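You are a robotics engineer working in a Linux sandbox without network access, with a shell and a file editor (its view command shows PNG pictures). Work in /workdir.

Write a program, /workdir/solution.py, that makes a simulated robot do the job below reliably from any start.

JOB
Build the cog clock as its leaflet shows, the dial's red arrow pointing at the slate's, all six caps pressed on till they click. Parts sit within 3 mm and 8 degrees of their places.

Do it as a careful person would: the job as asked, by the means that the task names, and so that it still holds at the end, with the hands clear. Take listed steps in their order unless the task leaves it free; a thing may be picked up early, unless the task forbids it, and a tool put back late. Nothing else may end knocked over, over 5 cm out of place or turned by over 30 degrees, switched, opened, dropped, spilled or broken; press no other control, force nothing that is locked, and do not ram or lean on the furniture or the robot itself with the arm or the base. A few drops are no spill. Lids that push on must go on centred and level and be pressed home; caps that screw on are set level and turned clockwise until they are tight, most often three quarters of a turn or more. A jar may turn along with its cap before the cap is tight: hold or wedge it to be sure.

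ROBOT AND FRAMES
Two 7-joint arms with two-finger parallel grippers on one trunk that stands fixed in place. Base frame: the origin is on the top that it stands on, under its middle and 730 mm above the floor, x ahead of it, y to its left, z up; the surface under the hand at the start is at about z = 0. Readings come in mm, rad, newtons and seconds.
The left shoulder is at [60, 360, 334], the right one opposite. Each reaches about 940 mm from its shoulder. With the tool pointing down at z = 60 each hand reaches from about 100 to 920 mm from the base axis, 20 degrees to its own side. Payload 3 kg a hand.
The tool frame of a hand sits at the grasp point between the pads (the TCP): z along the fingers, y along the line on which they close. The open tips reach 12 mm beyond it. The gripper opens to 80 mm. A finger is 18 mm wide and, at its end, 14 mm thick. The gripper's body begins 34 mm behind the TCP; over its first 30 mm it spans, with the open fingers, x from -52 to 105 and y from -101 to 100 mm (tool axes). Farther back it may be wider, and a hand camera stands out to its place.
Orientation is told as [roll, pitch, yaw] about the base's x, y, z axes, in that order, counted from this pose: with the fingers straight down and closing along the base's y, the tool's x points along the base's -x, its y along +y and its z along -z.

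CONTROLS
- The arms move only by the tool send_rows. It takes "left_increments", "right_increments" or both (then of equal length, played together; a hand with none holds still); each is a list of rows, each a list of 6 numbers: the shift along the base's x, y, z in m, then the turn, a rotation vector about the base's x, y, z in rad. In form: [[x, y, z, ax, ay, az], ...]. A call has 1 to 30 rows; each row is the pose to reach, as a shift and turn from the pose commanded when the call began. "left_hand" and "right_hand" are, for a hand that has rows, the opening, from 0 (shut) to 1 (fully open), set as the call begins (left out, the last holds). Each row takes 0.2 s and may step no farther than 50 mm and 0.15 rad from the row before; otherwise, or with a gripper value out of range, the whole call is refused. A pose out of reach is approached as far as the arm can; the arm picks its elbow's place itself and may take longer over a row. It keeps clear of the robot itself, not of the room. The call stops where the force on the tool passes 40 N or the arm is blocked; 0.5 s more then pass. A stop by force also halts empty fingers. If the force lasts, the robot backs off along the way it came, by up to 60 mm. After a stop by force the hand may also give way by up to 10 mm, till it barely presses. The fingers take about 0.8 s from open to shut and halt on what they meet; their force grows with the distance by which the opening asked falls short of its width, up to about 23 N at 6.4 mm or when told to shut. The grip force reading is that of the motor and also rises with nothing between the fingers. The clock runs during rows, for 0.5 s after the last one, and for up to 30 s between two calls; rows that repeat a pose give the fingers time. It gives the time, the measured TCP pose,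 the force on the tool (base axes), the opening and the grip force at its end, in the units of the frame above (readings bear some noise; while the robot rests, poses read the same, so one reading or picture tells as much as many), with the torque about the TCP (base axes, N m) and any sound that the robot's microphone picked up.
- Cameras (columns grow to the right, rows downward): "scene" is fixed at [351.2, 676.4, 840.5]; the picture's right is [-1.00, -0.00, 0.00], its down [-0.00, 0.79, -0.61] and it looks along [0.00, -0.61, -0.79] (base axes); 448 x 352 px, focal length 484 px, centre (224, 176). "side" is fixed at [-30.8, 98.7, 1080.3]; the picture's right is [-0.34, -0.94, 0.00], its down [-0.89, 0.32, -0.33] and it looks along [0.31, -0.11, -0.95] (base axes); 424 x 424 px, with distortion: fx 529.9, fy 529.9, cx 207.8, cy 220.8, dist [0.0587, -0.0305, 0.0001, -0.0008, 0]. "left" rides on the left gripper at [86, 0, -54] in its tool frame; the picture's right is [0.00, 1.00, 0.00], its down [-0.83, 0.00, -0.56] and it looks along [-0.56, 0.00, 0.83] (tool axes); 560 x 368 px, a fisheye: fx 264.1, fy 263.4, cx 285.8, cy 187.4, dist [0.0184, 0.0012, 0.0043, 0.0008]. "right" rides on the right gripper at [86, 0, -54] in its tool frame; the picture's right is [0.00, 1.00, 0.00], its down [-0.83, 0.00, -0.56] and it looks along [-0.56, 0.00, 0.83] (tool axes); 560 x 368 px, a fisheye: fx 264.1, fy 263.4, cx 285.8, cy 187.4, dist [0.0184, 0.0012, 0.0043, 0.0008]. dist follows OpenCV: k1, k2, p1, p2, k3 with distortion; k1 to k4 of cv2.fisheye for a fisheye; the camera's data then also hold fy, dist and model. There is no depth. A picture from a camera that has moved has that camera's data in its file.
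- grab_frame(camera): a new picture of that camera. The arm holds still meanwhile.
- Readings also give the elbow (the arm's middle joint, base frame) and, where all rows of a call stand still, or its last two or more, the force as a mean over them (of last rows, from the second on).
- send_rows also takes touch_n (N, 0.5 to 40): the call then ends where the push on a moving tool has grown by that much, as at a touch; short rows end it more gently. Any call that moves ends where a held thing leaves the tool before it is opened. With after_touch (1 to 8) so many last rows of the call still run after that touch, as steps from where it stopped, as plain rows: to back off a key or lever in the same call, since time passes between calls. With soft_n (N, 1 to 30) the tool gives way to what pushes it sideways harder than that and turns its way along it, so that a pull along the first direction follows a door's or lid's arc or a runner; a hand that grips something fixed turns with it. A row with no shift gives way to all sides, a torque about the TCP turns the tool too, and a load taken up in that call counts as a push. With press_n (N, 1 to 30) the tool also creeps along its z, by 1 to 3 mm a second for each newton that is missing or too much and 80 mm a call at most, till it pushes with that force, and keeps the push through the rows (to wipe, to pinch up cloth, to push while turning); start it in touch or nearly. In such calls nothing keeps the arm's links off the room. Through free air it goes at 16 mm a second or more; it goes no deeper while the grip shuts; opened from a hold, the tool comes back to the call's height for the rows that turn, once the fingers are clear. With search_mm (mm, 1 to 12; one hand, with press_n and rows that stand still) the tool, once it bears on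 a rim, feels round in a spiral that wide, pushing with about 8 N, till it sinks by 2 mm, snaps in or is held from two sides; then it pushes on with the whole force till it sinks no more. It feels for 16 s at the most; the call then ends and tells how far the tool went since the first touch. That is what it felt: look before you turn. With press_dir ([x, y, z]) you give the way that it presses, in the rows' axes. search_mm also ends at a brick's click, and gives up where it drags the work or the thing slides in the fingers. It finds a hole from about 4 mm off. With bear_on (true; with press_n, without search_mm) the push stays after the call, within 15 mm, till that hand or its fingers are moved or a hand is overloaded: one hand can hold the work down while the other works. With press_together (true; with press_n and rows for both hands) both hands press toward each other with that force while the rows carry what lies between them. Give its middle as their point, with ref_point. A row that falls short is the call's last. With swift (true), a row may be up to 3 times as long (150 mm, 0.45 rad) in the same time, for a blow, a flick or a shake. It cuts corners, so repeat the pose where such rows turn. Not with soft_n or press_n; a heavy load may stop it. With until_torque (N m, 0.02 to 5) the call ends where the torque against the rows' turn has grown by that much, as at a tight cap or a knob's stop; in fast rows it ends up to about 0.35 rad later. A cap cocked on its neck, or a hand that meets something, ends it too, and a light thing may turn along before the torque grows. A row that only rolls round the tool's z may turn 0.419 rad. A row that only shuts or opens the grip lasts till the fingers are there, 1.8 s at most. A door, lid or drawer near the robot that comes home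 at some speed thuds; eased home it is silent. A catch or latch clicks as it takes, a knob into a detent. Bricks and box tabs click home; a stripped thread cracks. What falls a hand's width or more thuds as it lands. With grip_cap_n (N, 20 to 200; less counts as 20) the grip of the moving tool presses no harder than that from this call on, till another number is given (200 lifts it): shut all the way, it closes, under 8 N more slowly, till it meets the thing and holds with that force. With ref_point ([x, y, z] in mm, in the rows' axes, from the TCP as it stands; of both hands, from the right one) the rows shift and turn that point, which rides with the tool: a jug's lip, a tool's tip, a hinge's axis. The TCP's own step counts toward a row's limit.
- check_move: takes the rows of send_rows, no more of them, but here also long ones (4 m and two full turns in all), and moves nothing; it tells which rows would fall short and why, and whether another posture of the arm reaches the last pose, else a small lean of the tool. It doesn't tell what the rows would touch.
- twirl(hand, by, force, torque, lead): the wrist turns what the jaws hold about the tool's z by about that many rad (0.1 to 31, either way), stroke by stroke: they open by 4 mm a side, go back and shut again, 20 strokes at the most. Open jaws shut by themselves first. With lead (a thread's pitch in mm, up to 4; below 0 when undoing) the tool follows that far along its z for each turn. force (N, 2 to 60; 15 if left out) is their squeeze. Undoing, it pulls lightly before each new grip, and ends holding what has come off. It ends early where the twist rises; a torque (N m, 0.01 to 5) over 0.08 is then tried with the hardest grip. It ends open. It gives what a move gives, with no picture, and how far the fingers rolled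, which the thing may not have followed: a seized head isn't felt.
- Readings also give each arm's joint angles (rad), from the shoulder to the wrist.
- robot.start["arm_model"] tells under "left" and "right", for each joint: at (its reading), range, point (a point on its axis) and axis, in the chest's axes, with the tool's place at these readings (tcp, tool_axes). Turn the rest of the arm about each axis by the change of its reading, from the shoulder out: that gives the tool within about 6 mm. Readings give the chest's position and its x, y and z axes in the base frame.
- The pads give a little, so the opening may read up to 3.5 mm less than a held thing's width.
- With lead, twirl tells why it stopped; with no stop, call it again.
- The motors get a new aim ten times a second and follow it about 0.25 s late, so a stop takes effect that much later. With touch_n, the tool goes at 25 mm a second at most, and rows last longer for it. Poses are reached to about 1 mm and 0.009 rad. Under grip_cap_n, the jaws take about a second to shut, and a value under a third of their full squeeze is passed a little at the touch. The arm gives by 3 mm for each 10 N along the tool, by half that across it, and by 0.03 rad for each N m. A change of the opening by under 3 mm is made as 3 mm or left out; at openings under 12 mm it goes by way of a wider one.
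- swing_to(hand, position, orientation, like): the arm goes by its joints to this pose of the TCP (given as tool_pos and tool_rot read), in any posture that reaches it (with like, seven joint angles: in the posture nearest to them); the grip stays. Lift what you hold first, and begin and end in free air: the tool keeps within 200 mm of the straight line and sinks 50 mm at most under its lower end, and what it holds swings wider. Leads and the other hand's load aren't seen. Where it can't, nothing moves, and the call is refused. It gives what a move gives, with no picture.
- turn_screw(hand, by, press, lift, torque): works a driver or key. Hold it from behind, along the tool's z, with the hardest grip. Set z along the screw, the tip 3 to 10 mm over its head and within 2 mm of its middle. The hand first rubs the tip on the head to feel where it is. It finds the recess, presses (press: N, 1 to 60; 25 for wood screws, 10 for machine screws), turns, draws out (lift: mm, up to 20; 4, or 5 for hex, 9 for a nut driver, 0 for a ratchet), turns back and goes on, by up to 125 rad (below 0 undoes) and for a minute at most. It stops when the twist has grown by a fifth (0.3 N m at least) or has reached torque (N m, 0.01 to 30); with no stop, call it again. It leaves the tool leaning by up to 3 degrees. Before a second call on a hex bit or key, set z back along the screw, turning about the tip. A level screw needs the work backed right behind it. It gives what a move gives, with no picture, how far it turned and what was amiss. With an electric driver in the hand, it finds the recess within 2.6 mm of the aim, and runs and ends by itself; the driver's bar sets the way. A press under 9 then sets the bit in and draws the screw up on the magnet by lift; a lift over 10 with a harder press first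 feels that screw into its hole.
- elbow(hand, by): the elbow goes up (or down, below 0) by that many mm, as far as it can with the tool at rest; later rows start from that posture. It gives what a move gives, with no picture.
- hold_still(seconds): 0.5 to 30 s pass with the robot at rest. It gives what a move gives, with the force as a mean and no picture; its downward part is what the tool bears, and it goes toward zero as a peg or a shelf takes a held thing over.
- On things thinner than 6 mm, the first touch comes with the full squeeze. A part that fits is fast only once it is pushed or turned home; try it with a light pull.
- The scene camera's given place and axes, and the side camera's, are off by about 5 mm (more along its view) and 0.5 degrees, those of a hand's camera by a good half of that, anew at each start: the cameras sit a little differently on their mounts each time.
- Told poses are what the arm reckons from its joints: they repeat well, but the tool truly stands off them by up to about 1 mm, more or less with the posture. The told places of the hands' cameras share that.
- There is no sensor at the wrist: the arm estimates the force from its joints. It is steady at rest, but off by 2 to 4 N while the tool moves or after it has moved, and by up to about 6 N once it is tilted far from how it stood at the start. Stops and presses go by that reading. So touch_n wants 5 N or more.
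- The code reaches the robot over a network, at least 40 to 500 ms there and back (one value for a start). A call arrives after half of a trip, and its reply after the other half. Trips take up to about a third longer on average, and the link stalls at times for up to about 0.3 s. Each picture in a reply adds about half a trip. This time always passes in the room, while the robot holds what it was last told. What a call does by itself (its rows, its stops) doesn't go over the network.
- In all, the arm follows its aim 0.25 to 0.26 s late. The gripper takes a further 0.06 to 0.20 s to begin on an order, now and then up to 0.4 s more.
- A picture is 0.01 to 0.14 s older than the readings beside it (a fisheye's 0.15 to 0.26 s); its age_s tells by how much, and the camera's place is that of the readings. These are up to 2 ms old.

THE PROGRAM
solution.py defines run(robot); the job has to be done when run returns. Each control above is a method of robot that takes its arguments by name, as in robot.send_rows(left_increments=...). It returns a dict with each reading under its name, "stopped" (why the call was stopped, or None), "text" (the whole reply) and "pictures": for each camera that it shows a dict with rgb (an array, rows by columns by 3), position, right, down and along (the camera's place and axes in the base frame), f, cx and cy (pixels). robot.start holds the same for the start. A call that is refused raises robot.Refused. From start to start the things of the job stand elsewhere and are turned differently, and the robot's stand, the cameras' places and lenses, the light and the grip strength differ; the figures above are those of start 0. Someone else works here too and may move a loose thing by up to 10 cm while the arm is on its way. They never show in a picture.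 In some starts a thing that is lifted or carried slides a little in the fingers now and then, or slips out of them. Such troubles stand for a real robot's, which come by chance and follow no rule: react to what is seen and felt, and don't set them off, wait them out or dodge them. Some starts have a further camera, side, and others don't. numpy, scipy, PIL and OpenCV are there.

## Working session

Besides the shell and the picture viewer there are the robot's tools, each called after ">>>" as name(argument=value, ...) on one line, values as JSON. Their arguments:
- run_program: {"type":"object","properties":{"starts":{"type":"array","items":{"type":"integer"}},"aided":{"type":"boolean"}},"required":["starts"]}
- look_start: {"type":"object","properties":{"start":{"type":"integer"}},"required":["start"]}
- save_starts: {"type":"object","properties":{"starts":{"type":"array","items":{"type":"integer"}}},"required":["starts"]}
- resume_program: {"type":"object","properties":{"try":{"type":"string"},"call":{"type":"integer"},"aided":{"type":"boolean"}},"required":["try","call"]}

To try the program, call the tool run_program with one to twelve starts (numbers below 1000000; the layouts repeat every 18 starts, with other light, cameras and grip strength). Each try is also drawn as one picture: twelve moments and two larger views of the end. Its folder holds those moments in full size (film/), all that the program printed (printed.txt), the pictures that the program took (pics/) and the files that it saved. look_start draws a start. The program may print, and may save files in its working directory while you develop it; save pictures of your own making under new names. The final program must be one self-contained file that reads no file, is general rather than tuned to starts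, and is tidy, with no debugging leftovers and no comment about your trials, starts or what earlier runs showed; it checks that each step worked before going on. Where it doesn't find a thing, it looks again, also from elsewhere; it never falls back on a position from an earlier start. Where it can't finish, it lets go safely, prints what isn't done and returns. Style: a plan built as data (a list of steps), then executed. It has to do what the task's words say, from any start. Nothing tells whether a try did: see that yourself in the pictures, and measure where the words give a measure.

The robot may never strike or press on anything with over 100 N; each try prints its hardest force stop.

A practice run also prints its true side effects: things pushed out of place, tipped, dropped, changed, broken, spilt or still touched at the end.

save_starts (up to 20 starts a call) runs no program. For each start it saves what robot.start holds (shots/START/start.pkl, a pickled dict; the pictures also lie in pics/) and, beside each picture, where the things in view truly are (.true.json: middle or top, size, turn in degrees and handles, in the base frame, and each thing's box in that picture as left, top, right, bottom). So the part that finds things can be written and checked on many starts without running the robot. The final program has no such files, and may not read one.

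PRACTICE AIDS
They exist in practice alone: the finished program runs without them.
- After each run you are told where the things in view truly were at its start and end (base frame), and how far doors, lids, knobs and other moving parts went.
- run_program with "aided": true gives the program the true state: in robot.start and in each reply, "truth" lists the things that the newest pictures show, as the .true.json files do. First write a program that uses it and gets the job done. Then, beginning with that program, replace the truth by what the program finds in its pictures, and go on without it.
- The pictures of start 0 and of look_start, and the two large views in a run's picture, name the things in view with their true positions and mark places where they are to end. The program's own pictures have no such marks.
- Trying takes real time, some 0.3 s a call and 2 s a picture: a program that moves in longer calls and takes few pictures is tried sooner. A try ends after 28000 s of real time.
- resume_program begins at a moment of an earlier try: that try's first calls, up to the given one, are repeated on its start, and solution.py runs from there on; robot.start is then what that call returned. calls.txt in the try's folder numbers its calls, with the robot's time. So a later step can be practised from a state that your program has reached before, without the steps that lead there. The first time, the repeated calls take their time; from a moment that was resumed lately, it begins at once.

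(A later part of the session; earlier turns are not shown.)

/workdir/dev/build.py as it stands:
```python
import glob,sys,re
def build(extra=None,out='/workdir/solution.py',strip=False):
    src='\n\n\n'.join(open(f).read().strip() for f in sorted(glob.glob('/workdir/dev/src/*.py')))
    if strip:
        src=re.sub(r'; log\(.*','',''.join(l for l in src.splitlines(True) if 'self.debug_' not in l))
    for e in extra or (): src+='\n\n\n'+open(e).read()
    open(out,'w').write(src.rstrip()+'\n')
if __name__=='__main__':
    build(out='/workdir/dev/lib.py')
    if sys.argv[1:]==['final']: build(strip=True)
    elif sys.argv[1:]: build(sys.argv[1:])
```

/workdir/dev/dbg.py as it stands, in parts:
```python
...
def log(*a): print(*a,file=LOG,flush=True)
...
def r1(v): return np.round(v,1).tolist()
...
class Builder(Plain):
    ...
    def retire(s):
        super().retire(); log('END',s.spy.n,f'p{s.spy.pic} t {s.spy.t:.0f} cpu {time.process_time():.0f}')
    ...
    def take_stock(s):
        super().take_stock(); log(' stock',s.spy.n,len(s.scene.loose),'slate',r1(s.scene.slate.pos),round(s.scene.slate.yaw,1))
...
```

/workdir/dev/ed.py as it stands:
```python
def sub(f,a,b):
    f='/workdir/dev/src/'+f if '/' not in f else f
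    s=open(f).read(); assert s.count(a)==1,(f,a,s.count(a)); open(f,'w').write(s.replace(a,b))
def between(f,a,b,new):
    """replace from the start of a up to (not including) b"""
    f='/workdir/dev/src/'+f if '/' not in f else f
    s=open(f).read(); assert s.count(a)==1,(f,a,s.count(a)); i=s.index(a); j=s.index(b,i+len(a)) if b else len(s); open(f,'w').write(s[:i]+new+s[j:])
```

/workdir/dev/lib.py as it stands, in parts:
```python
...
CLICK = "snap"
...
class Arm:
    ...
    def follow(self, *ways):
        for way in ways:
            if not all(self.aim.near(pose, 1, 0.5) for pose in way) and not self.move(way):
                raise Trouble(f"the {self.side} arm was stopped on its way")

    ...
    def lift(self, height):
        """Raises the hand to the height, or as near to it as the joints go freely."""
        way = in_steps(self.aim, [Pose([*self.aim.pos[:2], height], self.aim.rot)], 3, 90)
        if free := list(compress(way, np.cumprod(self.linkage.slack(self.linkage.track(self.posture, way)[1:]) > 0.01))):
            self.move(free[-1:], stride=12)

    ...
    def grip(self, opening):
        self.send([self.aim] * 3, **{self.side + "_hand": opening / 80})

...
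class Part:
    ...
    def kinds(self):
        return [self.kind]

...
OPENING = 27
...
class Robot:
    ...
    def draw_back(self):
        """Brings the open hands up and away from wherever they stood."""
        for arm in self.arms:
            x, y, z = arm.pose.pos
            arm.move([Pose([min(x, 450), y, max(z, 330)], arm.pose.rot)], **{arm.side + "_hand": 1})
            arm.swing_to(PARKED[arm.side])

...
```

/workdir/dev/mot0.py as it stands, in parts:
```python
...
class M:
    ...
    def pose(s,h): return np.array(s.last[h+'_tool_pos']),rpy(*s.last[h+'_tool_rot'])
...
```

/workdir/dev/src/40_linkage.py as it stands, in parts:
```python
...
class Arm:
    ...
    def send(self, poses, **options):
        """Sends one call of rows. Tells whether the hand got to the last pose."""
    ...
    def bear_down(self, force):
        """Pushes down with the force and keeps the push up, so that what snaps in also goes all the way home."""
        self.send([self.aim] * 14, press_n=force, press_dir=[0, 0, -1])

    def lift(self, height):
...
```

```bash
cd /workdir; cat > /tmp/e.py <<'E'
from ed import *
between('80_builder.py','''            arm.follow(way)
            for force in (24, 30):''','''            arm.grip(OPENING)

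    def inspect''','''            pushes = partial(arm.bear_down, 24), partial(arm.bear_down, 30), partial(arm.sink, way[-1].pos[2] - 18, 35, 0.8)
            for push in pushes:
                if CLICK not in arm.sounds:
                    arm.follow(way)
                    push()
                    arm.lift(way[0].pos[2])
''')
E
PYTHONPATH=/workdir/dev python /tmp/e.py; sed -n '/def press_home/,/def inspect/p' dev/src/80_builder.py; grep -n -B6 -A6 "passed its limit" runs/038_start298/log.txt | cut -c1-230
```

```text
    def press_home(self, cap):
        """Presses on a cap with the shut fingers, harder each time, till it clicks."""
        room, options = Room(self.scene, cap), []
        for yaw, pitch in product(range(0, 360, 15), (0, 10)):
            pose = looking(cap.pose @ (cap.kind.height * Z), tool_rot(yaw, pitch), (0, 0, 12))
            options.append((pitch, pose, partial(room.clear_way, [pose.shifted(25 * Z), pose.shifted(4 * Z)], OPENING, 1)))
        arm, way = self.go_to_best(options, [self.busy])
        if arm:
            arm.grip(0)
            pushes = partial(arm.bear_down, 24), partial(arm.bear_down, 30), partial(arm.sink, way[-1].pos[2] - 18, 35, 0.8)
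            for push in pushes:
                if CLICK not in arm.sounds:
                    arm.follow(way)
                    push()
                    arm.lift(way[0].pos[2])
            arm.grip(OPENING)

    def inspect(self, part, view, raised):
133-  slate sh0.93 d[-1.0, -0.6, 0.8] yaw 12.0 tilt 0.3
134-  entry 746 True nudge,brink (0, 0) [-0.1, 0.5] at [1.1, 0.8] depth 3.9 right
135-  # 747 send_rows {'touch_n': 8} [330.7, -134.7, 63.9] F [1.0, 1.3, 0.6] w 15.0 touch 
136-  seated 749 4.2 
137-  slate sh0.92 d[0.3, -0.0, 0.9] yaw 12.0 tilt 0.3
138-  confirm 750 p87 sh0.74 d[-0.1, -0.2, 1.7] dyaw 0.0 tilt 0
139:  # 755 send_rows {'touch_n': 20} [330.5, -135.0, 70.7] F [1.4, 2.0, 2.8] w 0.0 the force on the tool passed its limit at 40 N (the readings are from after the stop) ['heard: snap']
140-STEP 757 cap right t 1020 cpu 90
141- examine 777 p89 [123.5, 134.4, 5.0] 10 -> ('cap', [125.6, 134.7, 6.0], 'tilt 0') 1s
142- take 785 cap 96 ('left', 15.0, 'hub', [-0.2, 0.0, 11.4], 'tilt', 25, 'yaw', 5, 'j', [0.1, 0.1, 3.0]) p90 sh0.77 d[-0.4, -0.3] 0s
143-  load 790 p91 firm sh0.72 net39 d[0.5, -0.1, -0.0] r[0.0, -0.0] tilt 0 | -4
144-  slate sh0.88 d[1.4, 1.9, -0.1] yaw 12.0 tilt 0.4
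145-  entry 792 True nudge,brink (0, 0) [-0.2, -0.0] at [0.1, -0.0] depth 5.0 left
```

```bash
cd /workdir; python dev/build.py dev/dbg.py; python -c "import ast;ast.parse(open('solution.py').read())"
```

```text
(no output)
```

>>> run_program(starts=[318,218,408,412,421,427])

```text
start 318: the program ran to its end; ended at 1249 s after 956 calls; force stops 0; side effects: none; picture: runs/044_start318/film.png
truly, at the start (base frame, mm): slate plaque middle [365.0, -100.0, 52.0], turned -90.0 degrees; big brass wheel middle [530.0, 214.0, 16.0], turned -177.0 degrees; copper wheel middle [397.0, 77.0, 18.0], turned -25.0 degrees; short spacer middle [310.0, 48.0, 17.0], turned 55.0 degrees; big steel wheel middle [551.0, -424.0, 12.0], turned -35.0 degrees; teal wheel middle [483.0, -282.0, 18.0], turned -28.0 degrees; short spacer middle [255.0, 260.0, 17.0], turned -174.0 degrees; small brass wheel middle [374.0, 153.0, 18.0], turned 94.0 degrees; middle spacer middle [263.0, 196.0, 22.0], turned -103.0 degrees; tall spacer middle [303.0, 153.0, 27.0], turned -158.0 degrees; clock dial middle [322.0, -368.0, 18.0], turned -162.0 degrees; hour hand middle [213.0, -65.0, 17.0], turned 23.0 degrees; minute hand middle [242.0, -121.0, 17.0], turned -40.0 degrees; pearl cap middle [106.0, 35.0, 6.0], turned 135.0 degrees; pearl cap middle [202.0, -191.0, 18.0], turned -88.0 degrees; pearl cap middle [251.0, 107.0, 18.0], turned 84.0 degrees
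truly, at the end (base frame, mm): slate plaque middle [366.0, -102.0, 52.0], turned -90.0 degrees; big brass wheel middle [396.0, -38.0, 30.0], turned 150.0 degrees; copper wheel middle [342.0, -26.0, 40.0], turned -18.0 degrees; short spacer middle [341.0, -26.0, 29.0], turned 81.0 degrees; big steel wheel middle [331.0, -164.0, 30.0], turned 126.0 degrees; teal wheel middle [382.0, -180.0, 40.0], turned -91.0 degrees; short spacer middle [382.0, -180.0, 29.0], turned 157.0 degrees; small brass wheel middle [418.0, -152.0, 50.0], turned 149.0 degrees; middle spacer middle [417.0, -152.0, 34.0], turned -101.0 degrees; tall spacer middle [366.0, -102.0, 39.0], turned -159.0 degrees; clock dial middle [366.0, -102.0, 60.0], turned -90.0 degrees; hour hand middle [371.0, -93.0, 71.0], turned -33.0 degrees; minute hand middle [373.0, -116.0, 80.0], turned -151.0 degrees; pearl cap middle [342.0, -26.0, 52.0], turned 166.0 degrees; pearl cap middle [396.0, -38.0, 42.0], turned -92.0 degrees; pearl cap middle [332.0, -164.0, 42.0], turned 12.0 degrees
The clock is built.

start 218: the program ran to its end; ended at 1368 s after 1020 calls; force stops 0; side effects: none; picture: runs/044_start218/film.png
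truly, at the start (base frame, mm): slate plaque middle [391.0, -102.0, 52.0], turned 8.0 degrees; big brass wheel middle [514.0, 198.0, 18.0], turned -81.0 degrees; copper wheel middle [342.0, 214.0, 18.0], turned 164.0 degrees; short spacer middle [191.0, 145.0, 17.0], turned 132.0 degrees; big steel wheel middle [533.0, -403.0, 15.0], turned 64.0 degrees; teal wheel middle [486.0, -297.0, 18.0], turned 24.0 degrees; short spacer middle [272.0, 113.0, 17.0], turned -87.0 degrees; small brass wheel middle [381.0, 44.0, 18.0], turned -141.0 degrees; middle spacer middle [179.0, 218.0, 12.0], turned 153.0 degrees; tall spacer middle [282.0, 197.0, 27.0], turned 52.0 degrees; clock dial middle [328.0, -430.0, 18.0], turned -70.0 degrees; hour hand middle [199.0, -207.0, 17.0], turned 150.0 degrees; minute hand middle [223.0, -440.0, 17.0], turned 73.0 degrees; pearl cap middle [119.0, 34.0, 6.0], turned -37.0 degrees; pearl cap middle [151.0, -135.0, 6.0], turned -144.0 degrees; pearl cap middle [79.0, 59.0, 6.0], turned 95.0 degrees
truly, at the end (base frame, mm): slate plaque middle [392.0, -101.0, 52.0], turned 8.0 degrees; big brass wheel middle [324.0, -79.0, 30.0], turned -52.0 degrees; copper wheel middle [320.0, -135.0, 40.0], turned -136.0 degrees; short spacer middle [467.0, -73.0, 29.0], turned 170.0 degrees; big steel wheel middle [458.0, -126.0, 30.0], turned 79.0 degrees; teal wheel middle [467.0, -73.0, 40.0], turned 7.0 degrees; short spacer middle [320.0, -134.0, 29.0], turned -134.0 degrees; small brass wheel middle [435.0, -42.0, 50.0], turned -116.0 degrees; middle spacer middle [434.0, -42.0, 34.0], turned -152.0 degrees; tall spacer middle [392.0, -100.0, 39.0], turned 43.0 degrees; clock dial middle [392.0, -100.0, 60.0], turned 9.0 degrees; hour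 hand middle [382.0, -96.0, 71.0], turned 65.0 degrees; minute hand middle [405.0, -90.0, 80.0], turned -52.0 degrees; pearl cap middle [434.0, -42.0, 62.0], turned -29.0 degrees; pearl cap middle [320.0, -135.0, 52.0], turned -141.0 degrees; pearl cap middle [392.0, -101.0, 91.0], turned 103.0 degrees
The clock is built.

start 408: the program ran to its end; ended at 1365 s after 982 calls; force stops 1, the hardest at 40 N; side effects: none; picture: runs/044_start408/film.png
truly, at the start (base frame, mm): slate plaque middle [365.0, -100.0, 52.0], turned -90.0 degrees; big brass wheel middle [530.0, 214.0, 16.0], turned -177.0 degrees; copper wheel middle [397.0, 77.0, 18.0], turned -25.0 degrees; short spacer middle [310.0, 48.0, 17.0], turned 55.0 degrees; big steel wheel middle [551.0, -424.0, 12.0], turned -35.0 degrees; teal wheel middle [483.0, -282.0, 18.0], turned -28.0 degrees; short spacer middle [255.0, 260.0, 17.0], turned -174.0 degrees; small brass wheel middle [374.0, 153.0, 18.0], turned 94.0 degrees; middle spacer middle [263.0, 196.0, 22.0], turned -103.0 degrees; tall spacer middle [303.0, 153.0, 27.0], turned -158.0 degrees; clock dial middle [322.0, -368.0, 18.0], turned -162.0 degrees; hour hand middle [213.0, -65.0, 17.0], turned 23.0 degrees; minute hand middle [242.0, -121.0, 17.0], turned -40.0 degrees; pearl cap middle [106.0, 35.0, 6.0], turned 135.0 degrees; pearl cap middle [202.0, -191.0, 18.0], turned -88.0 degrees; pearl cap middle [251.0, 107.0, 18.0], turned 84.0 degrees
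truly, at the end (base frame, mm): slate plaque middle [365.0, -97.0, 52.0], turned -90.0 degrees; big brass wheel middle [395.0, -33.0, 30.0], turned 150.0 degrees; copper wheel middle [341.0, -21.0, 40.0], turned -18.0 degrees; short spacer middle [342.0, -21.0, 29.0], turned 83.0 degrees; big steel wheel middle [332.0, -159.0, 30.0], turned 126.0 degrees; teal wheel middle [383.0, -175.0, 40.0], turned -90.0 degrees; short spacer middle [383.0, -175.0, 29.0], turned 152.0 degrees; small brass wheel middle [417.0, -147.0, 50.0], turned 150.0 degrees; middle spacer middle [417.0, -147.0, 34.0], turned -105.0 degrees; tall spacer middle [365.0, -98.0, 39.0], turned -150.0 degrees; clock dial middle [365.0, -97.0, 60.0], turned -89.0 degrees; hour hand middle [371.0, -88.0, 71.0], turned -33.0 degrees; minute hand middle [373.0, -112.0, 80.0], turned -150.0 degrees; pearl cap middle [383.0, -175.0, 52.0], turned 151.0 degrees; pearl cap middle [418.0, -147.0, 62.0], turned -91.0 degrees; pearl cap middle [332.0, -159.0, 42.0], turned 100.0 degrees
The clock is built.

start 412: the program ran to its end; ended at 1385 s after 989 calls; force stops 0; side effects: none; picture: runs/044_start412/film.png
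truly, at the start (base frame, mm): slate plaque middle [365.0, 0.0, 52.0], turned -90.0 degrees; big brass wheel middle [525.0, 315.0, 17.0], turned 86.0 degrees; copper wheel middle [397.0, 298.0, 18.0], turned -34.0 degrees; short spacer middle [306.0, 165.0, 17.0], turned -23.0 degrees; big steel wheel middle [475.0, -289.0, 18.0], turned -5.0 degrees; teal wheel middle [437.0, -179.0, 18.0], turned 147.0 degrees; short spacer middle [152.0, 198.0, 5.0], turned -173.0 degrees; small brass wheel middle [333.0, 223.0, 18.0], turned -90.0 degrees; middle spacer middle [141.0, 233.0, 10.0], turned 43.0 degrees; tall spacer middle [176.0, 337.0, 15.0], turned 57.0 degrees; clock dial middle [328.0, -332.0, 18.0], turned 129.0 degrees; hour hand middle [118.0, -21.0, 5.0], turned 128.0 degrees; minute hand middle [99.0, -118.0, 5.0], turned 168.0 degrees; pearl cap middle [203.0, 186.0, 18.0], turned -170.0 degrees; pearl cap middle [173.0, -138.0, 6.0], turned 169.0 degrees; pearl cap middle [237.0, 220.0, 18.0], turned -90.0 degrees
truly, at the end (base frame, mm): slate plaque middle [364.0, -1.0, 52.0], turned -90.0 degrees; big brass wheel middle [394.0, 62.0, 30.0], turned 29.0 degrees; copper wheel middle [340.0, 75.0, 40.0], turned -91.0 degrees; short spacer middle [339.0, 75.0, 29.0], turned -22.0 degrees; big steel wheel middle [329.0, -64.0, 30.0], turned -90.0 degrees; teal wheel middle [380.0, -80.0, 40.0], turned 91.0 degrees; short spacer middle [381.0, -80.0, 29.0], turned -174.0 degrees; small brass wheel middle [415.0, -51.0, 50.0], turned -90.0 degrees; middle spacer middle [416.0, -51.0, 34.0], turned 42.0 degrees; tall spacer middle [364.0, -2.0, 39.0], turned 63.0 degrees; clock dial middle [364.0, -1.0, 60.0], turned -90.0 degrees; hour hand middle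 [370.0, 7.0, 71.0], turned -33.0 degrees; minute hand middle [372.0, -16.0, 80.0], turned -150.0 degrees; pearl cap middle [381.0, -79.0, 52.0], turned -157.0 degrees; pearl cap middle [330.0, -63.0, 42.0], turned -163.0 degrees; pearl cap middle [340.0, 75.0, 52.0], turned -86.0 degrees
big steel wheel: the big steel wheel slipped out of the fingers
The clock is built.

start 421: the program ran to its end; ended at 1331 s after 1002 calls; force stops 0; side effects: none; picture: runs/044_start421/film.png
truly, at the start (base frame, mm): slate plaque middle [357.0, -22.0, 52.0], turned -91.0 degrees; big brass wheel middle [447.0, 286.0, 18.0], turned -91.0 degrees; copper wheel middle [454.0, 201.0, 18.0], turned 1.0 degrees; short spacer middle [197.0, 111.0, 17.0], turned -155.0 degrees; big steel wheel middle [543.0, -353.0, 6.0], turned -142.0 degrees; teal wheel middle [406.0, -221.0, 18.0], turned -54.0 degrees; short spacer middle [246.0, 114.0, 17.0], turned 174.0 degrees; small brass wheel middle [355.0, 196.0, 18.0], turned 172.0 degrees; middle spacer middle [271.0, 232.0, 22.0], turned 128.0 degrees; tall spacer middle [324.0, 373.0, 8.0], turned -12.0 degrees; clock dial middle [322.0, -314.0, 18.0], turned -91.0 degrees; hour hand middle [238.0, -312.0, 17.0], turned 123.0 degrees; minute hand middle [237.0, 22.0, 17.0], turned 136.0 degrees; pearl cap middle [160.0, 255.0, 6.0], turned 13.0 degrees; pearl cap middle [183.0, -157.0, 18.0], turned 57.0 degrees; pearl cap middle [217.0, 214.0, 18.0], turned 84.0 degrees
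truly, at the end (base frame, mm): slate plaque middle [356.0, -24.0, 52.0], turned -91.0 degrees; big brass wheel middle [387.0, 39.0, 30.0], turned -91.0 degrees; copper wheel middle [333.0, 53.0, 40.0], turned -20.0 degrees; short spacer middle [371.0, -102.0, 29.0], turned -171.0 degrees; big steel wheel middle [320.0, -85.0, 30.0], turned -91.0 degrees; teal wheel middle [371.0, -102.0, 40.0], turned 0.0 degrees; short spacer middle [334.0, 53.0, 29.0], turned 95.0 degrees; small brass wheel middle [406.0, -75.0, 50.0], turned 149.0 degrees; middle spacer middle [407.0, -75.0, 34.0], turned 126.0 degrees; tall spacer middle [355.0, -24.0, 39.0], turned 25.0 degrees; clock dial middle [356.0, -24.0, 60.0], turned -87.0 degrees; hour hand middle [361.0, -15.0, 71.0], turned -34.0 degrees; minute hand middle [364.0, -38.0, 80.0], turned -152.0 degrees; pearl cap middle [371.0, -102.0, 52.0], turned 78.0 degrees; pearl cap middle [407.0, -75.0, 62.0], turned 53.0 degrees; pearl cap middle [333.0, 53.0, 52.0], turned 93.0 degrees
cap: the cap slipped out of the fingers
The clock is built.

start 427: the program ran to its end; ended at 1336 s after 998 calls; force stops 0; side effects: none; picture: runs/044_start427/film.png
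truly, at the start (base frame, mm): slate plaque middle [371.0, -111.0, 52.0], turned -159.0 degrees; big brass wheel middle [510.0, 204.0, 18.0], turned 94.0 degrees; copper wheel middle [365.0, 195.0, 18.0], turned -172.0 degrees; short spacer middle [200.0, 214.0, 17.0], turned 169.0 degrees; big steel wheel middle [442.0, -364.0, 18.0], turned 86.0 degrees; teal wheel middle [409.0, -279.0, 18.0], turned 177.0 degrees; short spacer middle [99.0, 61.0, 5.0], turned 6.0 degrees; small brass wheel middle [423.0, 59.0, 18.0], turned -57.0 degrees; middle spacer middle [163.0, 96.0, 10.0], turned -59.0 degrees; tall spacer middle [257.0, 304.0, 8.0], turned -4.0 degrees; clock dial middle [335.0, -392.0, 18.0], turned -90.0 degrees; hour hand middle [146.0, -427.0, 5.0], turned 83.0 degrees; minute hand middle [263.0, -500.0, 5.0], turned 146.0 degrees; pearl cap middle [181.0, 34.0, 6.0], turned 72.0 degrees; pearl cap middle [156.0, -177.0, 6.0], turned -134.0 degrees; pearl cap middle [239.0, 175.0, 18.0], turned 159.0 degrees
truly, at the end (base frame, mm): slate plaque middle [373.0, -114.0, 52.0], turned -159.0 degrees; big brass wheel middle [444.0, -119.0, 30.0], turned 142.0 degrees; copper wheel middle [436.0, -64.0, 40.0], turned -158.0 degrees; short spacer middle [307.0, -158.0, 29.0], turned -80.0 degrees; big steel wheel middle [303.0, -105.0, 30.0], turned 130.0 degrees; teal wheel middle [307.0, -158.0, 40.0], turned -159.0 degrees; short spacer middle [436.0, -64.0, 29.0], turned 59.0 degrees; small brass wheel middle [346.0, -181.0, 50.0], turned -39.0 degrees; middle spacer middle [345.0, -180.0, 34.0], turned -72.0 degrees; tall spacer middle [373.0, -114.0, 39.0], turned -7.0 degrees; clock dial middle [373.0, -114.0, 60.0], turned -159.0 degrees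; hour hand middle [384.0, -116.0, 71.0], turned -101.0 degrees; minute hand middle [363.0, -127.0, 80.0], turned 141.0 degrees; pearl cap middle [373.0, -114.0, 91.0], turned 63.0 degrees; pearl cap middle [444.0, -119.0, 42.0], turned 64.0 degrees; pearl cap middle [307.0, -158.0, 52.0], turned 144.0 degrees
The clock is built.
```

```bash
cd /workdir; grep -c "heard: snap" runs/044_start*/log.txt; grep -h -E "snap|press_n|passed its" runs/044_start*/log.txt | sed -E 's/send_rows//; s/, .press_dir.*\]\}/}/' | cut -c1-130; python dev/brief.py 044_start318 814 | tail -25; grep -n -B8 -A5 "passed its limit" runs/044_start408/log.txt | cut -c1-200;  grep -A9 "STEP .* dial" runs/044_start421/log.txt | cut -c1-170
```

```text
runs/044_start218/log.txt:6
runs/044_start318/log.txt:6
runs/044_start408/log.txt:6
runs/044_start412/log.txt:6
runs/044_start421/log.txt:6
runs/044_start427/log.txt:6
  # 592  {'press_n': 24} [456.8, -127.0, 60.0] F [-4.2, 7.3, 23.8] w 0.0  ['heard: snap']
  # 649  {'press_n': 24} [323.6, -80.4, 60.1] F [-3.4, 5.6, 25.5] w 0.0  ['heard: snap']
  # 704  {'press_n': 24} [317.7, -135.6, 70.1] F [-6.0, 9.1, 26.0] w 0.0  ['heard: snap']
  # 777  {'press_n': 24} [467.0, -73.3, 70.3] F [-6.2, -5.0, 25.7] w 0.0  ['heard: snap']
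  # 831  {'press_n': 24} [433.4, -42.7, 80.1] F [-7.0, 8.4, 25.3] w 0.0  ['heard: snap']
  # 1012  {'press_n': 24} [391.6, -98.9, 108.7] F [-5.3, -1.6, 25.6] w 0.0  ['heard: snap']
  # 460  {'press_n': 24} [331.2, -164.7, 60.2] F [-6.3, 8.3, 24.3] w 0.0  ['heard: snap']
  # 520  {'press_n': 30} [395.2, -38.5, 60.1] F [-7.6, 10.2, 28.9] w 0.0  ['heard: snap']
  # 567  {'press_n': 24} [341.3, -26.8, 70.0] F [-5.1, 4.6, 22.9] w 0.0  ['heard: snap']
  # 609  {'press_n': 24} [382.8, -181.2, 69.9] F [-5.9, 8.7, 23.5] w 0.0  ['heard: snap']
  # 716  {'press_n': 24} [417.5, -151.7, 80.2] F [-4.1, -2.0, 24.7] w 0.0  ['heard: snap']
  # 948  {'press_n': 24} [364.4, -103.3, 108.4] F [-7.8, -7.1, 23.9] w 0.0  ['heard: snap']
  # 471  {'press_n': 24} [330.4, -159.1, 60.6] F [-2.0, 0.3, 0.8] w 0.0 the force on the tool passed its limit at 40 N (the readin
  # 569  {'press_n': 24} [395.8, -31.6, 60.2] F [-4.8, -8.7, 23.2] w 0.0  ['heard: snap']
  # 628  {'press_n': 24} [341.3, -20.4, 70.2] F [-5.3, 4.6, 23.7] w 0.0  ['heard: snap']
  # 681  {'press_n': 24} [382.5, -175.7, 69.7] F [-7.5, 9.6, 23.8] w 0.0  ['heard: snap']
  # 729  {'press_n': 24} [417.4, -146.7, 80.2] F [-9.0, 7.3, 24.7] w 0.0  ['heard: snap']
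  # 974  {'press_n': 24} [365.6, -95.4, 108.2] F [-8.0, -2.6, 22.9] w 0.0  ['heard: snap']
  # 586  {'press_n': 24} [329.6, -62.2, 60.2] F [-6.6, -5.0, 24.3] w 0.0  ['heard: snap']
  # 637  {'press_n': 24} [394.8, 63.7, 61.0] F [-4.6, 3.2, 23.8] w 0.0  ['heard: snap']
  # 684  {'press_n': 24} [342.7, 72.5, 69.8] F [-5.0, 3.7, 23.7] w 0.0  ['heard: snap']
  # 743  {'press_n': 24} [381.0, -78.9, 70.1] F [-5.0, -6.5, 26.4] w 0.0  ['heard: snap']
  # 795  {'press_n': 24} [416.8, -50.5, 80.1] F [-6.4, 5.7, 23.3] w 0.0  ['heard: snap']
  # 981  {'press_n': 24} [364.8, -3.6, 108.8] F [-5.1, 6.4, 23.6] w 0.0  ['heard: snap']
  # 515  {'press_n': 24} [320.1, -86.6, 61.0] F [-4.0, 8.5, 24.7] w 0.0  ['heard: snap']
  # 601  {'press_n': 24} [387.1, 39.8, 60.3] F [-4.3, -5.2, 23.4] w 0.0  ['heard: snap']
  # 660  {'press_n': 24} [332.5, 52.6, 70.4] F [-3.9, -7.4, 22.2] w 0.0  ['heard: snap']
  # 774  {'press_n': 24} [371.4, -103.7, 71.1] F [-5.3, 10.9, 24.6] w 0.0  ['heard: snap']
  # 819  {'press_n': 24} [407.3, -76.6, 80.9] F [-6.7, 5.4, 23.3] w 0.0  ['heard: snap']
  # 994  {'press_n': 24} [355.3, -23.9, 108.3] F [-5.4, -4.9, 25.2] w 0.0  ['heard: snap']
  # 498  {'press_n': 24} [302.2, -104.9, 60.6] F [-5.5, 6.5, 23.9] w 0.0  ['heard: snap']
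  # 626  {'press_n': 24} [443.8, -117.9, 61.2] F [-6.1, -2.1, 23.6] w 0.0  ['heard: snap']
  # 678  {'press_n': 24} [435.8, -64.9, 70.6] F [-7.3, 4.1, 24.1] w 0.0  ['heard: snap']
  # 717  {'press_n': 24} [306.4, -158.9, 70.8] F [-5.5, 8.2, 24.0] w 0.0  ['heard: snap']
  # 763  {'press_n': 24} [345.5, -181.8, 80.5] F [-6.1, 6.6, 24.5] w 0.0  ['heard: snap']
  # 990  {'press_n': 24} [375.3, -115.9, 108.8] F [-5.6, 5.8, 22.5] w 0.0  ['heard: snap']
== 044_start318
 stock 877 4 slate [365.2 -102.9 24.0] -89.8
 examine 892 p115 [130.4 -455.0 5.0] 10 -> (cap [131.3 -456.0 6.0] tilt 0) 1s
 take 892 cap 96 None  0s
 take 905 cap 3985 (right 15.0 hub [-7.5 0.0 11.4] tilt 53 yaw -53 j [0.2 -0.0 2.9]) p116 sh0.83 d[0.2 0.2] 14s
 aside 912 [392.7 -394.0 18.1] tilt 1
 examine 919 p118 [392.7 -394.0 18.1] 12 -> (cap [391.7 -395.4 18.0] tilt 0) 1s
 take 931 cap 96 (right 15.2 hub [0.4 -0.0 10.8] tilt 12 yaw -12 j [0.2 -0.0 2.8]) p119 sh0.71 d[-0.6 0.6] 1s
  seated 942 1.5
END 956 p121 t 1249 cpu 109
91- examine 447 p60 [248.9, 108.4, 17.0] 10 -> ('cap', [250.3, 108.5, 18.0], 'tilt 0') 1s
92- take 455 cap 96 ('left', 14.6, 'hub', [0.1, 0.0, 11.5], 'tilt', 25, 'yaw', -76, 'j', [0.2, 0.0, 2.7]) p61 sh0.75 d[-0.2, 0.4] 0s
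93-  load 460 p62 firm sh0.58 net21 d[-2.3, -0.1, -0.1] r[-0.0, 0.0] tilt 0 | -5
94-  slate sh0.87 d[-1.3, -1.1, 0.4] yaw -90.1 tilt 0.3
95-  entry 462 True nudge,brink (0, 0) [-0.1, 0.2] at [-0.7, 0.4] depth 4.0 left
96-  seated 465 0.3 
97-  slate sh0.84 d[-0.1, 0.1, 0.4] yaw -90.1 tilt 0.3
98-  confirm 466 p63 sh0.67 d[0.0, 0.0, 1.1] dyaw 0.0 tilt 0
99:  # 471 send_rows {'press_n': 24} [330.4, -159.1, 60.6] F [-2.0, 0.3, 0.8] w 0.0 the force on the tool passed its limit at 40 N (the readings are from after the stop) ['heard: snap']
100-STEP 473 cap upper left t 668 cpu 53
101- examine 493 p65 [173.5, -259.4, 5.0] 10 -> ('cap', [176.4, -257.4, 8.0], 'tilt 90') 2s
102- take 493 cap 0 None  0s
103- take 505 cap 390 ('right', 15.0, 'hub', [-6.3, 0.0, 10.2], 'tilt', 46, 'yaw', 1, 'j', [0.2, 0.0, 2.9]) p66 sh0.86 d[-0.3, -0.1] 3s
104- aside 512 [348.2, -550.5, 8.0] tilt 90
STEP 821 dial centre t 1092 cpu 96
 examine 837 p96 [321.8, -314.7, 17.0] 10 -> ('dial', [321.4, -314.4, 19.3], 'tilt 0') 2s
 take 854 dial 72 ('left', 15.1, 'hub', [0.2, -0.0, 11.1], 'tilt', 0, 'yaw', -2, 'j', [0.9, 0.0, 1.4]) p97 sh0.80 d[-0.1, -0.5] 2s
  load 859 p98 firm sh0.84 net443 d[-0.8, -0.0, -0.3] r[-0.0, -0.1] tilt 0 | -66
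  slate sh0.92 d[-1.0, -0.4, 1.3] yaw -91.2 tilt 0.2
  # 861 send_rows {'touch_n': 10} [356.1, -24.7, 107.2] F [-0.6, 2.7, 0.4] w 14.9 touch 
  entry 862 True nudge,brink (0, 0) [-0.0, -0.1] at [0.4, 0.8] depth 5.9 left
  seated 866 1.2 
  slate sh0.86 d[-0.1, 0.0, 1.2] yaw -91.3 tilt 0.3
  confirm 867 p99 sh0.72 d[0.1, -0.3, -0.1] dyaw 4.6 tilt 0
```

```bash
cd /workdir; cat > /tmp/e.py <<'E'
from ed import *
sub('40_linkage.py','''        """Pushes down with the force and keeps the push up, so that what snaps in also goes all the way home."""
        self.send([self.aim] * 14, press_n=force, press_dir=[0, 0, -1])
''','''        """Pushes down, lightly and then with the force, and keeps it up, so that what snaps in also goes all the way home."""
        for newtons in (10, force):
            self.send([self.aim] * 12, press_n=newtons, press_dir=[0, 0, -1])
''')
E
PYTHONPATH=/workdir/dev python /tmp/e.py; cat > dev/x_corner.py <<'E'


def run(robot):
    b = Builder(robot)
    b.draw_back()
    b.take_stock()
    first = list(b.scene.loose)
    la = b.look_at
    def look_at(point, places, earlier=()):
        t = time.process_time(); v = la(point, places, earlier)
        log("corner", r1(point), v and (b.busy.side, r1(v[0].pose.pos), round(180 - b.busy.pose.tilt)), f"{time.process_time() - t:.0f}s")
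        return v
    b.look_at = look_at
    b.take_stock()
    log("new", [(s.kinds[0].name, r1(s.middle), round(s.weight, 2)) for s in b.scene.loose if min(np.linalg.norm(s.middle - f.middle) for f in first) > 15])
    log("gone", [(s.kinds[0].name, r1(s.middle), round(s.weight, 2)) for s in first if min(np.linalg.norm(s.middle - f.middle) for f in b.scene.loose) > 15])
    b.retire()
E
python dev/build.py dev/dbg.py dev/x_corner.py
```

```text
(no output)
```

>>> run_program(starts=[0,5,14,7])

```text
start 0: the program ran to its end; ended at 130 s after 121 calls; force stops 0; side effects: none; picture: runs/045_start0/film.png
truly, at the start (base frame, mm): slate plaque middle [361.0, 34.0, 52.0], turned -4.0 degrees; big brass wheel middle [384.0, 304.0, 18.0], turned 28.0 degrees; copper wheel middle [486.0, 318.0, 18.0], turned 174.0 degrees; short spacer middle [205.0, 263.0, 17.0], turned -36.0 degrees; big steel wheel middle [543.0, -335.0, 13.0], turned -148.0 degrees; teal wheel middle [423.0, -290.0, 18.0], turned 10.0 degrees; short spacer middle [212.0, 296.0, 17.0], turned 179.0 degrees; small brass wheel middle [505.0, 210.0, 18.0], turned -4.0 degrees; middle spacer middle [271.0, 327.0, 22.0], turned -117.0 degrees; tall spacer middle [155.0, 176.0, 15.0], turned -78.0 degrees; clock dial middle [335.0, -292.0, 18.0], turned -90.0 degrees; hour hand middle [284.0, -117.0, 17.0], turned -49.0 degrees; minute hand middle [185.0, -56.0, 5.0], turned 90.0 degrees; pearl cap middle [195.0, 126.0, 18.0], turned -55.0 degrees; pearl cap middle [197.0, -199.0, 18.0], turned -54.0 degrees; pearl cap middle [217.0, 198.0, 18.0], turned 56.0 degrees
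truly, at the end (base frame, mm): slate plaque middle [361.0, 34.0, 52.0], turned -4.0 degrees; big brass wheel middle [384.0, 304.0, 18.0], turned 28.0 degrees; copper wheel middle [486.0, 318.0, 18.0], turned 174.0 degrees; short spacer middle [205.0, 263.0, 17.0], turned -36.0 degrees; big steel wheel middle [543.0, -335.0, 13.0], turned -148.0 degrees; teal wheel middle [423.0, -290.0, 18.0], turned 10.0 degrees; short spacer middle [212.0, 296.0, 17.0], turned 179.0 degrees; small brass wheel middle [505.0, 210.0, 18.0], turned -4.0 degrees; middle spacer middle [271.0, 327.0, 22.0], turned -117.0 degrees; tall spacer middle [155.0, 176.0, 15.0], turned -78.0 degrees; clock dial middle [335.0, -292.0, 18.0], turned -90.0 degrees; hour hand middle [284.0, -117.0, 17.0], turned -49.0 degrees; minute hand middle [185.0, -56.0, 5.0], turned 90.0 degrees; pearl cap middle [195.0, 126.0, 18.0], turned -55.0 degrees; pearl cap middle [197.0, -199.0, 18.0], turned -54.0 degrees; pearl cap middle [217.0, 198.0, 18.0], turned 56.0 degrees

start 5: the program ran to its end; ended at 119 s after 117 calls; force stops 0; side effects: none; picture: runs/045_start5/film.png
truly, at the start (base frame, mm): slate plaque middle [344.0, -32.0, 52.0], turned 19.0 degrees; big brass wheel middle [425.0, 274.0, 18.0], turned 164.0 degrees; copper wheel middle [454.0, 160.0, 18.0], turned -91.0 degrees; short spacer middle [260.0, 113.0, 17.0], turned 157.0 degrees; big steel wheel middle [510.0, -338.0, 17.0], turned 80.0 degrees; teal wheel middle [343.0, -238.0, 18.0], turned 146.0 degrees; short spacer middle [281.0, 306.0, 17.0], turned -166.0 degrees; small brass wheel middle [377.0, 181.0, 18.0], turned 141.0 degrees; middle spacer middle [240.0, 342.0, 10.0], turned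 -160.0 degrees; tall spacer middle [149.0, 239.0, 15.0], turned 11.0 degrees; clock dial middle [293.0, -366.0, 18.0], turned -169.0 degrees; hour hand middle [138.0, -25.0, 5.0], turned -89.0 degrees; minute hand middle [137.0, 34.0, 5.0], turned 117.0 degrees; pearl cap middle [249.0, 149.0, 18.0], turned 130.0 degrees; pearl cap middle [181.0, -181.0, 18.0], turned -90.0 degrees; pearl cap middle [216.0, 196.0, 18.0], turned 137.0 degrees
truly, at the end (base frame, mm): slate plaque middle [344.0, -32.0, 52.0], turned 19.0 degrees; big brass wheel middle [425.0, 274.0, 18.0], turned 164.0 degrees; copper wheel middle [454.0, 160.0, 18.0], turned -91.0 degrees; short spacer middle [260.0, 113.0, 17.0], turned 157.0 degrees; big steel wheel middle [510.0, -338.0, 17.0], turned 80.0 degrees; teal wheel middle [343.0, -238.0, 18.0], turned 146.0 degrees; short spacer middle [281.0, 306.0, 17.0], turned -166.0 degrees; small brass wheel middle [377.0, 181.0, 18.0], turned 141.0 degrees; middle spacer middle [240.0, 342.0, 10.0], turned -160.0 degrees; tall spacer middle [149.0, 239.0, 15.0], turned 11.0 degrees; clock dial middle [293.0, -366.0, 18.0], turned -169.0 degrees; hour hand middle [138.0, -25.0, 5.0], turned -89.0 degrees; minute hand middle [137.0, 34.0, 5.0], turned 117.0 degrees; pearl cap middle [249.0, 149.0, 18.0], turned 130.0 degrees; pearl cap middle [181.0, -181.0, 18.0], turned -90.0 degrees; pearl cap middle [216.0, 196.0, 18.0], turned 137.0 degrees

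start 14: the program ran to its end; ended at 130 s after 120 calls; force stops 0; side effects: none; picture: runs/045_start14/film.png
truly, at the start (base frame, mm): slate plaque middle [365.0, -50.0, 52.0], turned -90.0 degrees; big brass wheel middle [329.0, 142.0, 18.0], turned 49.0 degrees; copper wheel middle [475.0, 158.0, 18.0], turned 64.0 degrees; short spacer middle [251.0, 189.0, 17.0], turned -179.0 degrees; big steel wheel middle [489.0, -385.0, 18.0], turned 74.0 degrees; teal wheel middle [433.0, -224.0, 18.0], turned 37.0 degrees; short spacer middle [177.0, 210.0, 8.0], turned -88.0 degrees; small brass wheel middle [499.0, -15.0, 18.0], turned 72.0 degrees; middle spacer middle [282.0, 330.0, 10.0], turned -108.0 degrees; tall spacer middle [164.0, 300.0, 8.0], turned 88.0 degrees; clock dial middle [335.0, -342.0, 18.0], turned -90.0 degrees; hour hand middle [187.0, -69.0, 16.0], turned -89.0 degrees; minute hand middle [326.0, -467.0, 5.0], turned 172.0 degrees; pearl cap middle [226.0, 61.0, 18.0], turned 10.0 degrees; pearl cap middle [204.0, -168.0, 18.0], turned 23.0 degrees; pearl cap middle [227.0, 132.0, 18.0], turned -58.0 degrees
truly, at the end (base frame, mm): slate plaque middle [365.0, -50.0, 52.0], turned -90.0 degrees; big brass wheel middle [329.0, 142.0, 18.0], turned 49.0 degrees; copper wheel middle [475.0, 158.0, 18.0], turned 64.0 degrees; short spacer middle [251.0, 189.0, 17.0], turned -179.0 degrees; big steel wheel middle [489.0, -385.0, 18.0], turned 74.0 degrees; teal wheel middle [433.0, -224.0, 18.0], turned 37.0 degrees; short spacer middle [177.0, 210.0, 8.0], turned -88.0 degrees; small brass wheel middle [499.0, -15.0, 18.0], turned 72.0 degrees; middle spacer middle [282.0, 330.0, 10.0], turned -108.0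 degrees; tall spacer middle [164.0, 300.0, 8.0], turned 88.0 degrees; clock dial middle [335.0, -342.0, 18.0], turned -90.0 degrees; hour hand middle [187.0, -69.0, 16.0], turned -89.0 degrees; minute hand middle [326.0, -467.0, 5.0], turned 172.0 degrees; pearl cap middle [226.0, 61.0, 18.0], turned 10.0 degrees; pearl cap middle [204.0, -168.0, 18.0], turned 23.0 degrees; pearl cap middle [227.0, 132.0, 18.0], turned -58.0 degrees

start 7: the program ran to its end; ended at 140 s after 118 calls; force stops 0; side effects: none; picture: runs/045_start7/film.png
truly, at the start (base frame, mm): slate plaque middle [357.0, -22.0, 52.0], turned -91.0 degrees; big brass wheel middle [447.0, 286.0, 18.0], turned -91.0 degrees; copper wheel middle [454.0, 201.0, 18.0], turned 1.0 degrees; short spacer middle [197.0, 111.0, 17.0], turned -155.0 degrees; big steel wheel middle [543.0, -353.0, 6.0], turned -142.0 degrees; teal wheel middle [406.0, -221.0, 18.0], turned -54.0 degrees; short spacer middle [246.0, 114.0, 17.0], turned 174.0 degrees; small brass wheel middle [355.0, 196.0, 18.0], turned 172.0 degrees; middle spacer middle [271.0, 232.0, 22.0], turned 128.0 degrees; tall spacer middle [324.0, 373.0, 8.0], turned -12.0 degrees; clock dial middle [322.0, -314.0, 18.0], turned -91.0 degrees; hour hand middle [238.0, -312.0, 17.0], turned 123.0 degrees; minute hand middle [237.0, 22.0, 17.0], turned 136.0 degrees; pearl cap middle [160.0, 255.0, 6.0], turned 13.0 degrees; pearl cap middle [183.0, -157.0, 18.0], turned 57.0 degrees; pearl cap middle [217.0, 214.0, 18.0], turned 84.0 degrees
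truly, at the end (base frame, mm): slate plaque middle [357.0, -22.0, 52.0], turned -91.0 degrees; big brass wheel middle [447.0, 286.0, 18.0], turned -91.0 degrees; copper wheel middle [454.0, 201.0, 18.0], turned 1.0 degrees; short spacer middle [197.0, 111.0, 17.0], turned -155.0 degrees; big steel wheel middle [543.0, -353.0, 6.0], turned -142.0 degrees; teal wheel middle [406.0, -221.0, 18.0], turned -54.0 degrees; short spacer middle [246.0, 114.0, 17.0], turned 174.0 degrees; small brass wheel middle [355.0, 196.0, 18.0], turned 172.0 degrees; middle spacer middle [271.0, 232.0, 22.0], turned 128.0 degrees; tall spacer middle [324.0, 373.0, 8.0], turned -12.0 degrees; clock dial middle [322.0, -314.0, 18.0], turned -91.0 degrees; hour hand middle [238.0, -312.0, 17.0], turned 123.0 degrees; minute hand middle [237.0, 22.0, 17.0], turned 136.0 degrees; pearl cap middle [160.0, 255.0, 6.0], turned 13.0 degrees; pearl cap middle [183.0, -157.0, 18.0], turned 57.0 degrees; pearl cap middle [217.0, 214.0, 18.0], turned 84.0 degrees
```

```bash
cd /workdir; for f in runs/045_start*/log.txt; do echo == $f; cut -c1-230 $f; done
```

```text
== runs/045_start0/log.txt
 stock 36 19 slate [360.9, 33.5, 24.0] -3.9
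corner [128.6, -503.2, 0.0] ('right', [215.1, -468.6, 333.3], 48) 0s
corner [565.6, -502.8, 0.0] ('right', [492.7, -375.2, 221.9], 0) 0s
corner [127.5, 495.8, 0.0] ('left', [191.8, 517.9, 255.6], 48) 0s
corner [564.5, 496.2, 0.0] ('left', [427.9, 445.8, 222.5], 0) 0s
 stock 115 19 slate [360.8, 33.3, 24.0] -3.9
new []
gone []
END 121 p22 t 130 cpu 14
== runs/045_start14/log.txt
 stock 36 20 slate [365.6, -49.4, 24.0] -89.9
corner [132.9, -552.1, -0.0] ('right', [223.4, -518.4, 332.2], 48) 0s
corner [566.9, -551.3, -0.0] ('right', [495.3, -426.4, 223.0], 0) 0s
corner [131.2, 449.9, -0.0] ('left', [166.0, 511.4, 257.4], 48) 0s
corner [565.2, 450.6, -0.0] ('left', [492.8, 325.6, 223.6], 0) 0s
 stock 115 23 slate [365.4, -49.2, 24.0] -89.9
new [('cap', [192.6, -404.3, 13.0], np.float64(0.25)), ('short spacer', [325.0, -477.1, 5.0], np.float64(0.73)), ('cap', [509.3, 307.3, 17.0], np.float64(0.28)), ('cap', [551.6, 186.6, 5.0], np.float64(0.33))]
gone [('middle spacer', [278.6, 319.9, 17.0], np.float64(0.21))]
END 120 p22 t 130 cpu 14
== runs/045_start5/log.txt
 stock 36 19 slate [344.1, -31.3, 24.0] 18.9
corner [115.1, -501.1, 0.0] ('right', [206.2, -465.8, 334.4], 48) 0s
corner [561.0, -508.4, 0.0] ('right', [490.5, -382.9, 225.4], 0) 0s
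corner [131.4, 503.7, 0.0] ('left', [193.9, 528.4, 258.8], 48) 0s
corner [577.3, 496.5, 0.0] ('left', [437.2, 447.9, 222.6], 0) 0s
 stock 112 19 slate [344.4, -31.1, 24.0] 18.8
new [('cap', [128.1, 386.8, 5.0], np.float64(0.69))]
gone [('middle spacer', [239.0, 332.1, 17.0], np.float64(0.3))]
END 117 p22 t 118 cpu 14
== runs/045_start7/log.txt
 stock 36 19 slate [355.9, -22.4, 24.0] -90.7
corner [121.0, -500.9, 0.0] ('right', [210.2, -467.8, 334.5], 48) 0s
corner [563.9, -505.1, 0.0] ('right', [490.9, -381.1, 223.6], 0) 0s
corner [130.6, 501.1, 0.0] ('left', [196.8, 524.8, 260.3], 48) 0s
corner [573.6, 496.8, 0.0] ('left', [434.6, 446.6, 225.7], 0) 0s
 stock 113 18 slate [355.9, -22.4, 24.0] -90.7
new []
gone [('cap', [508.3, -387.9, 10.3], np.float64(0.48))]
END 118 p22 t 139 cpu 14
```

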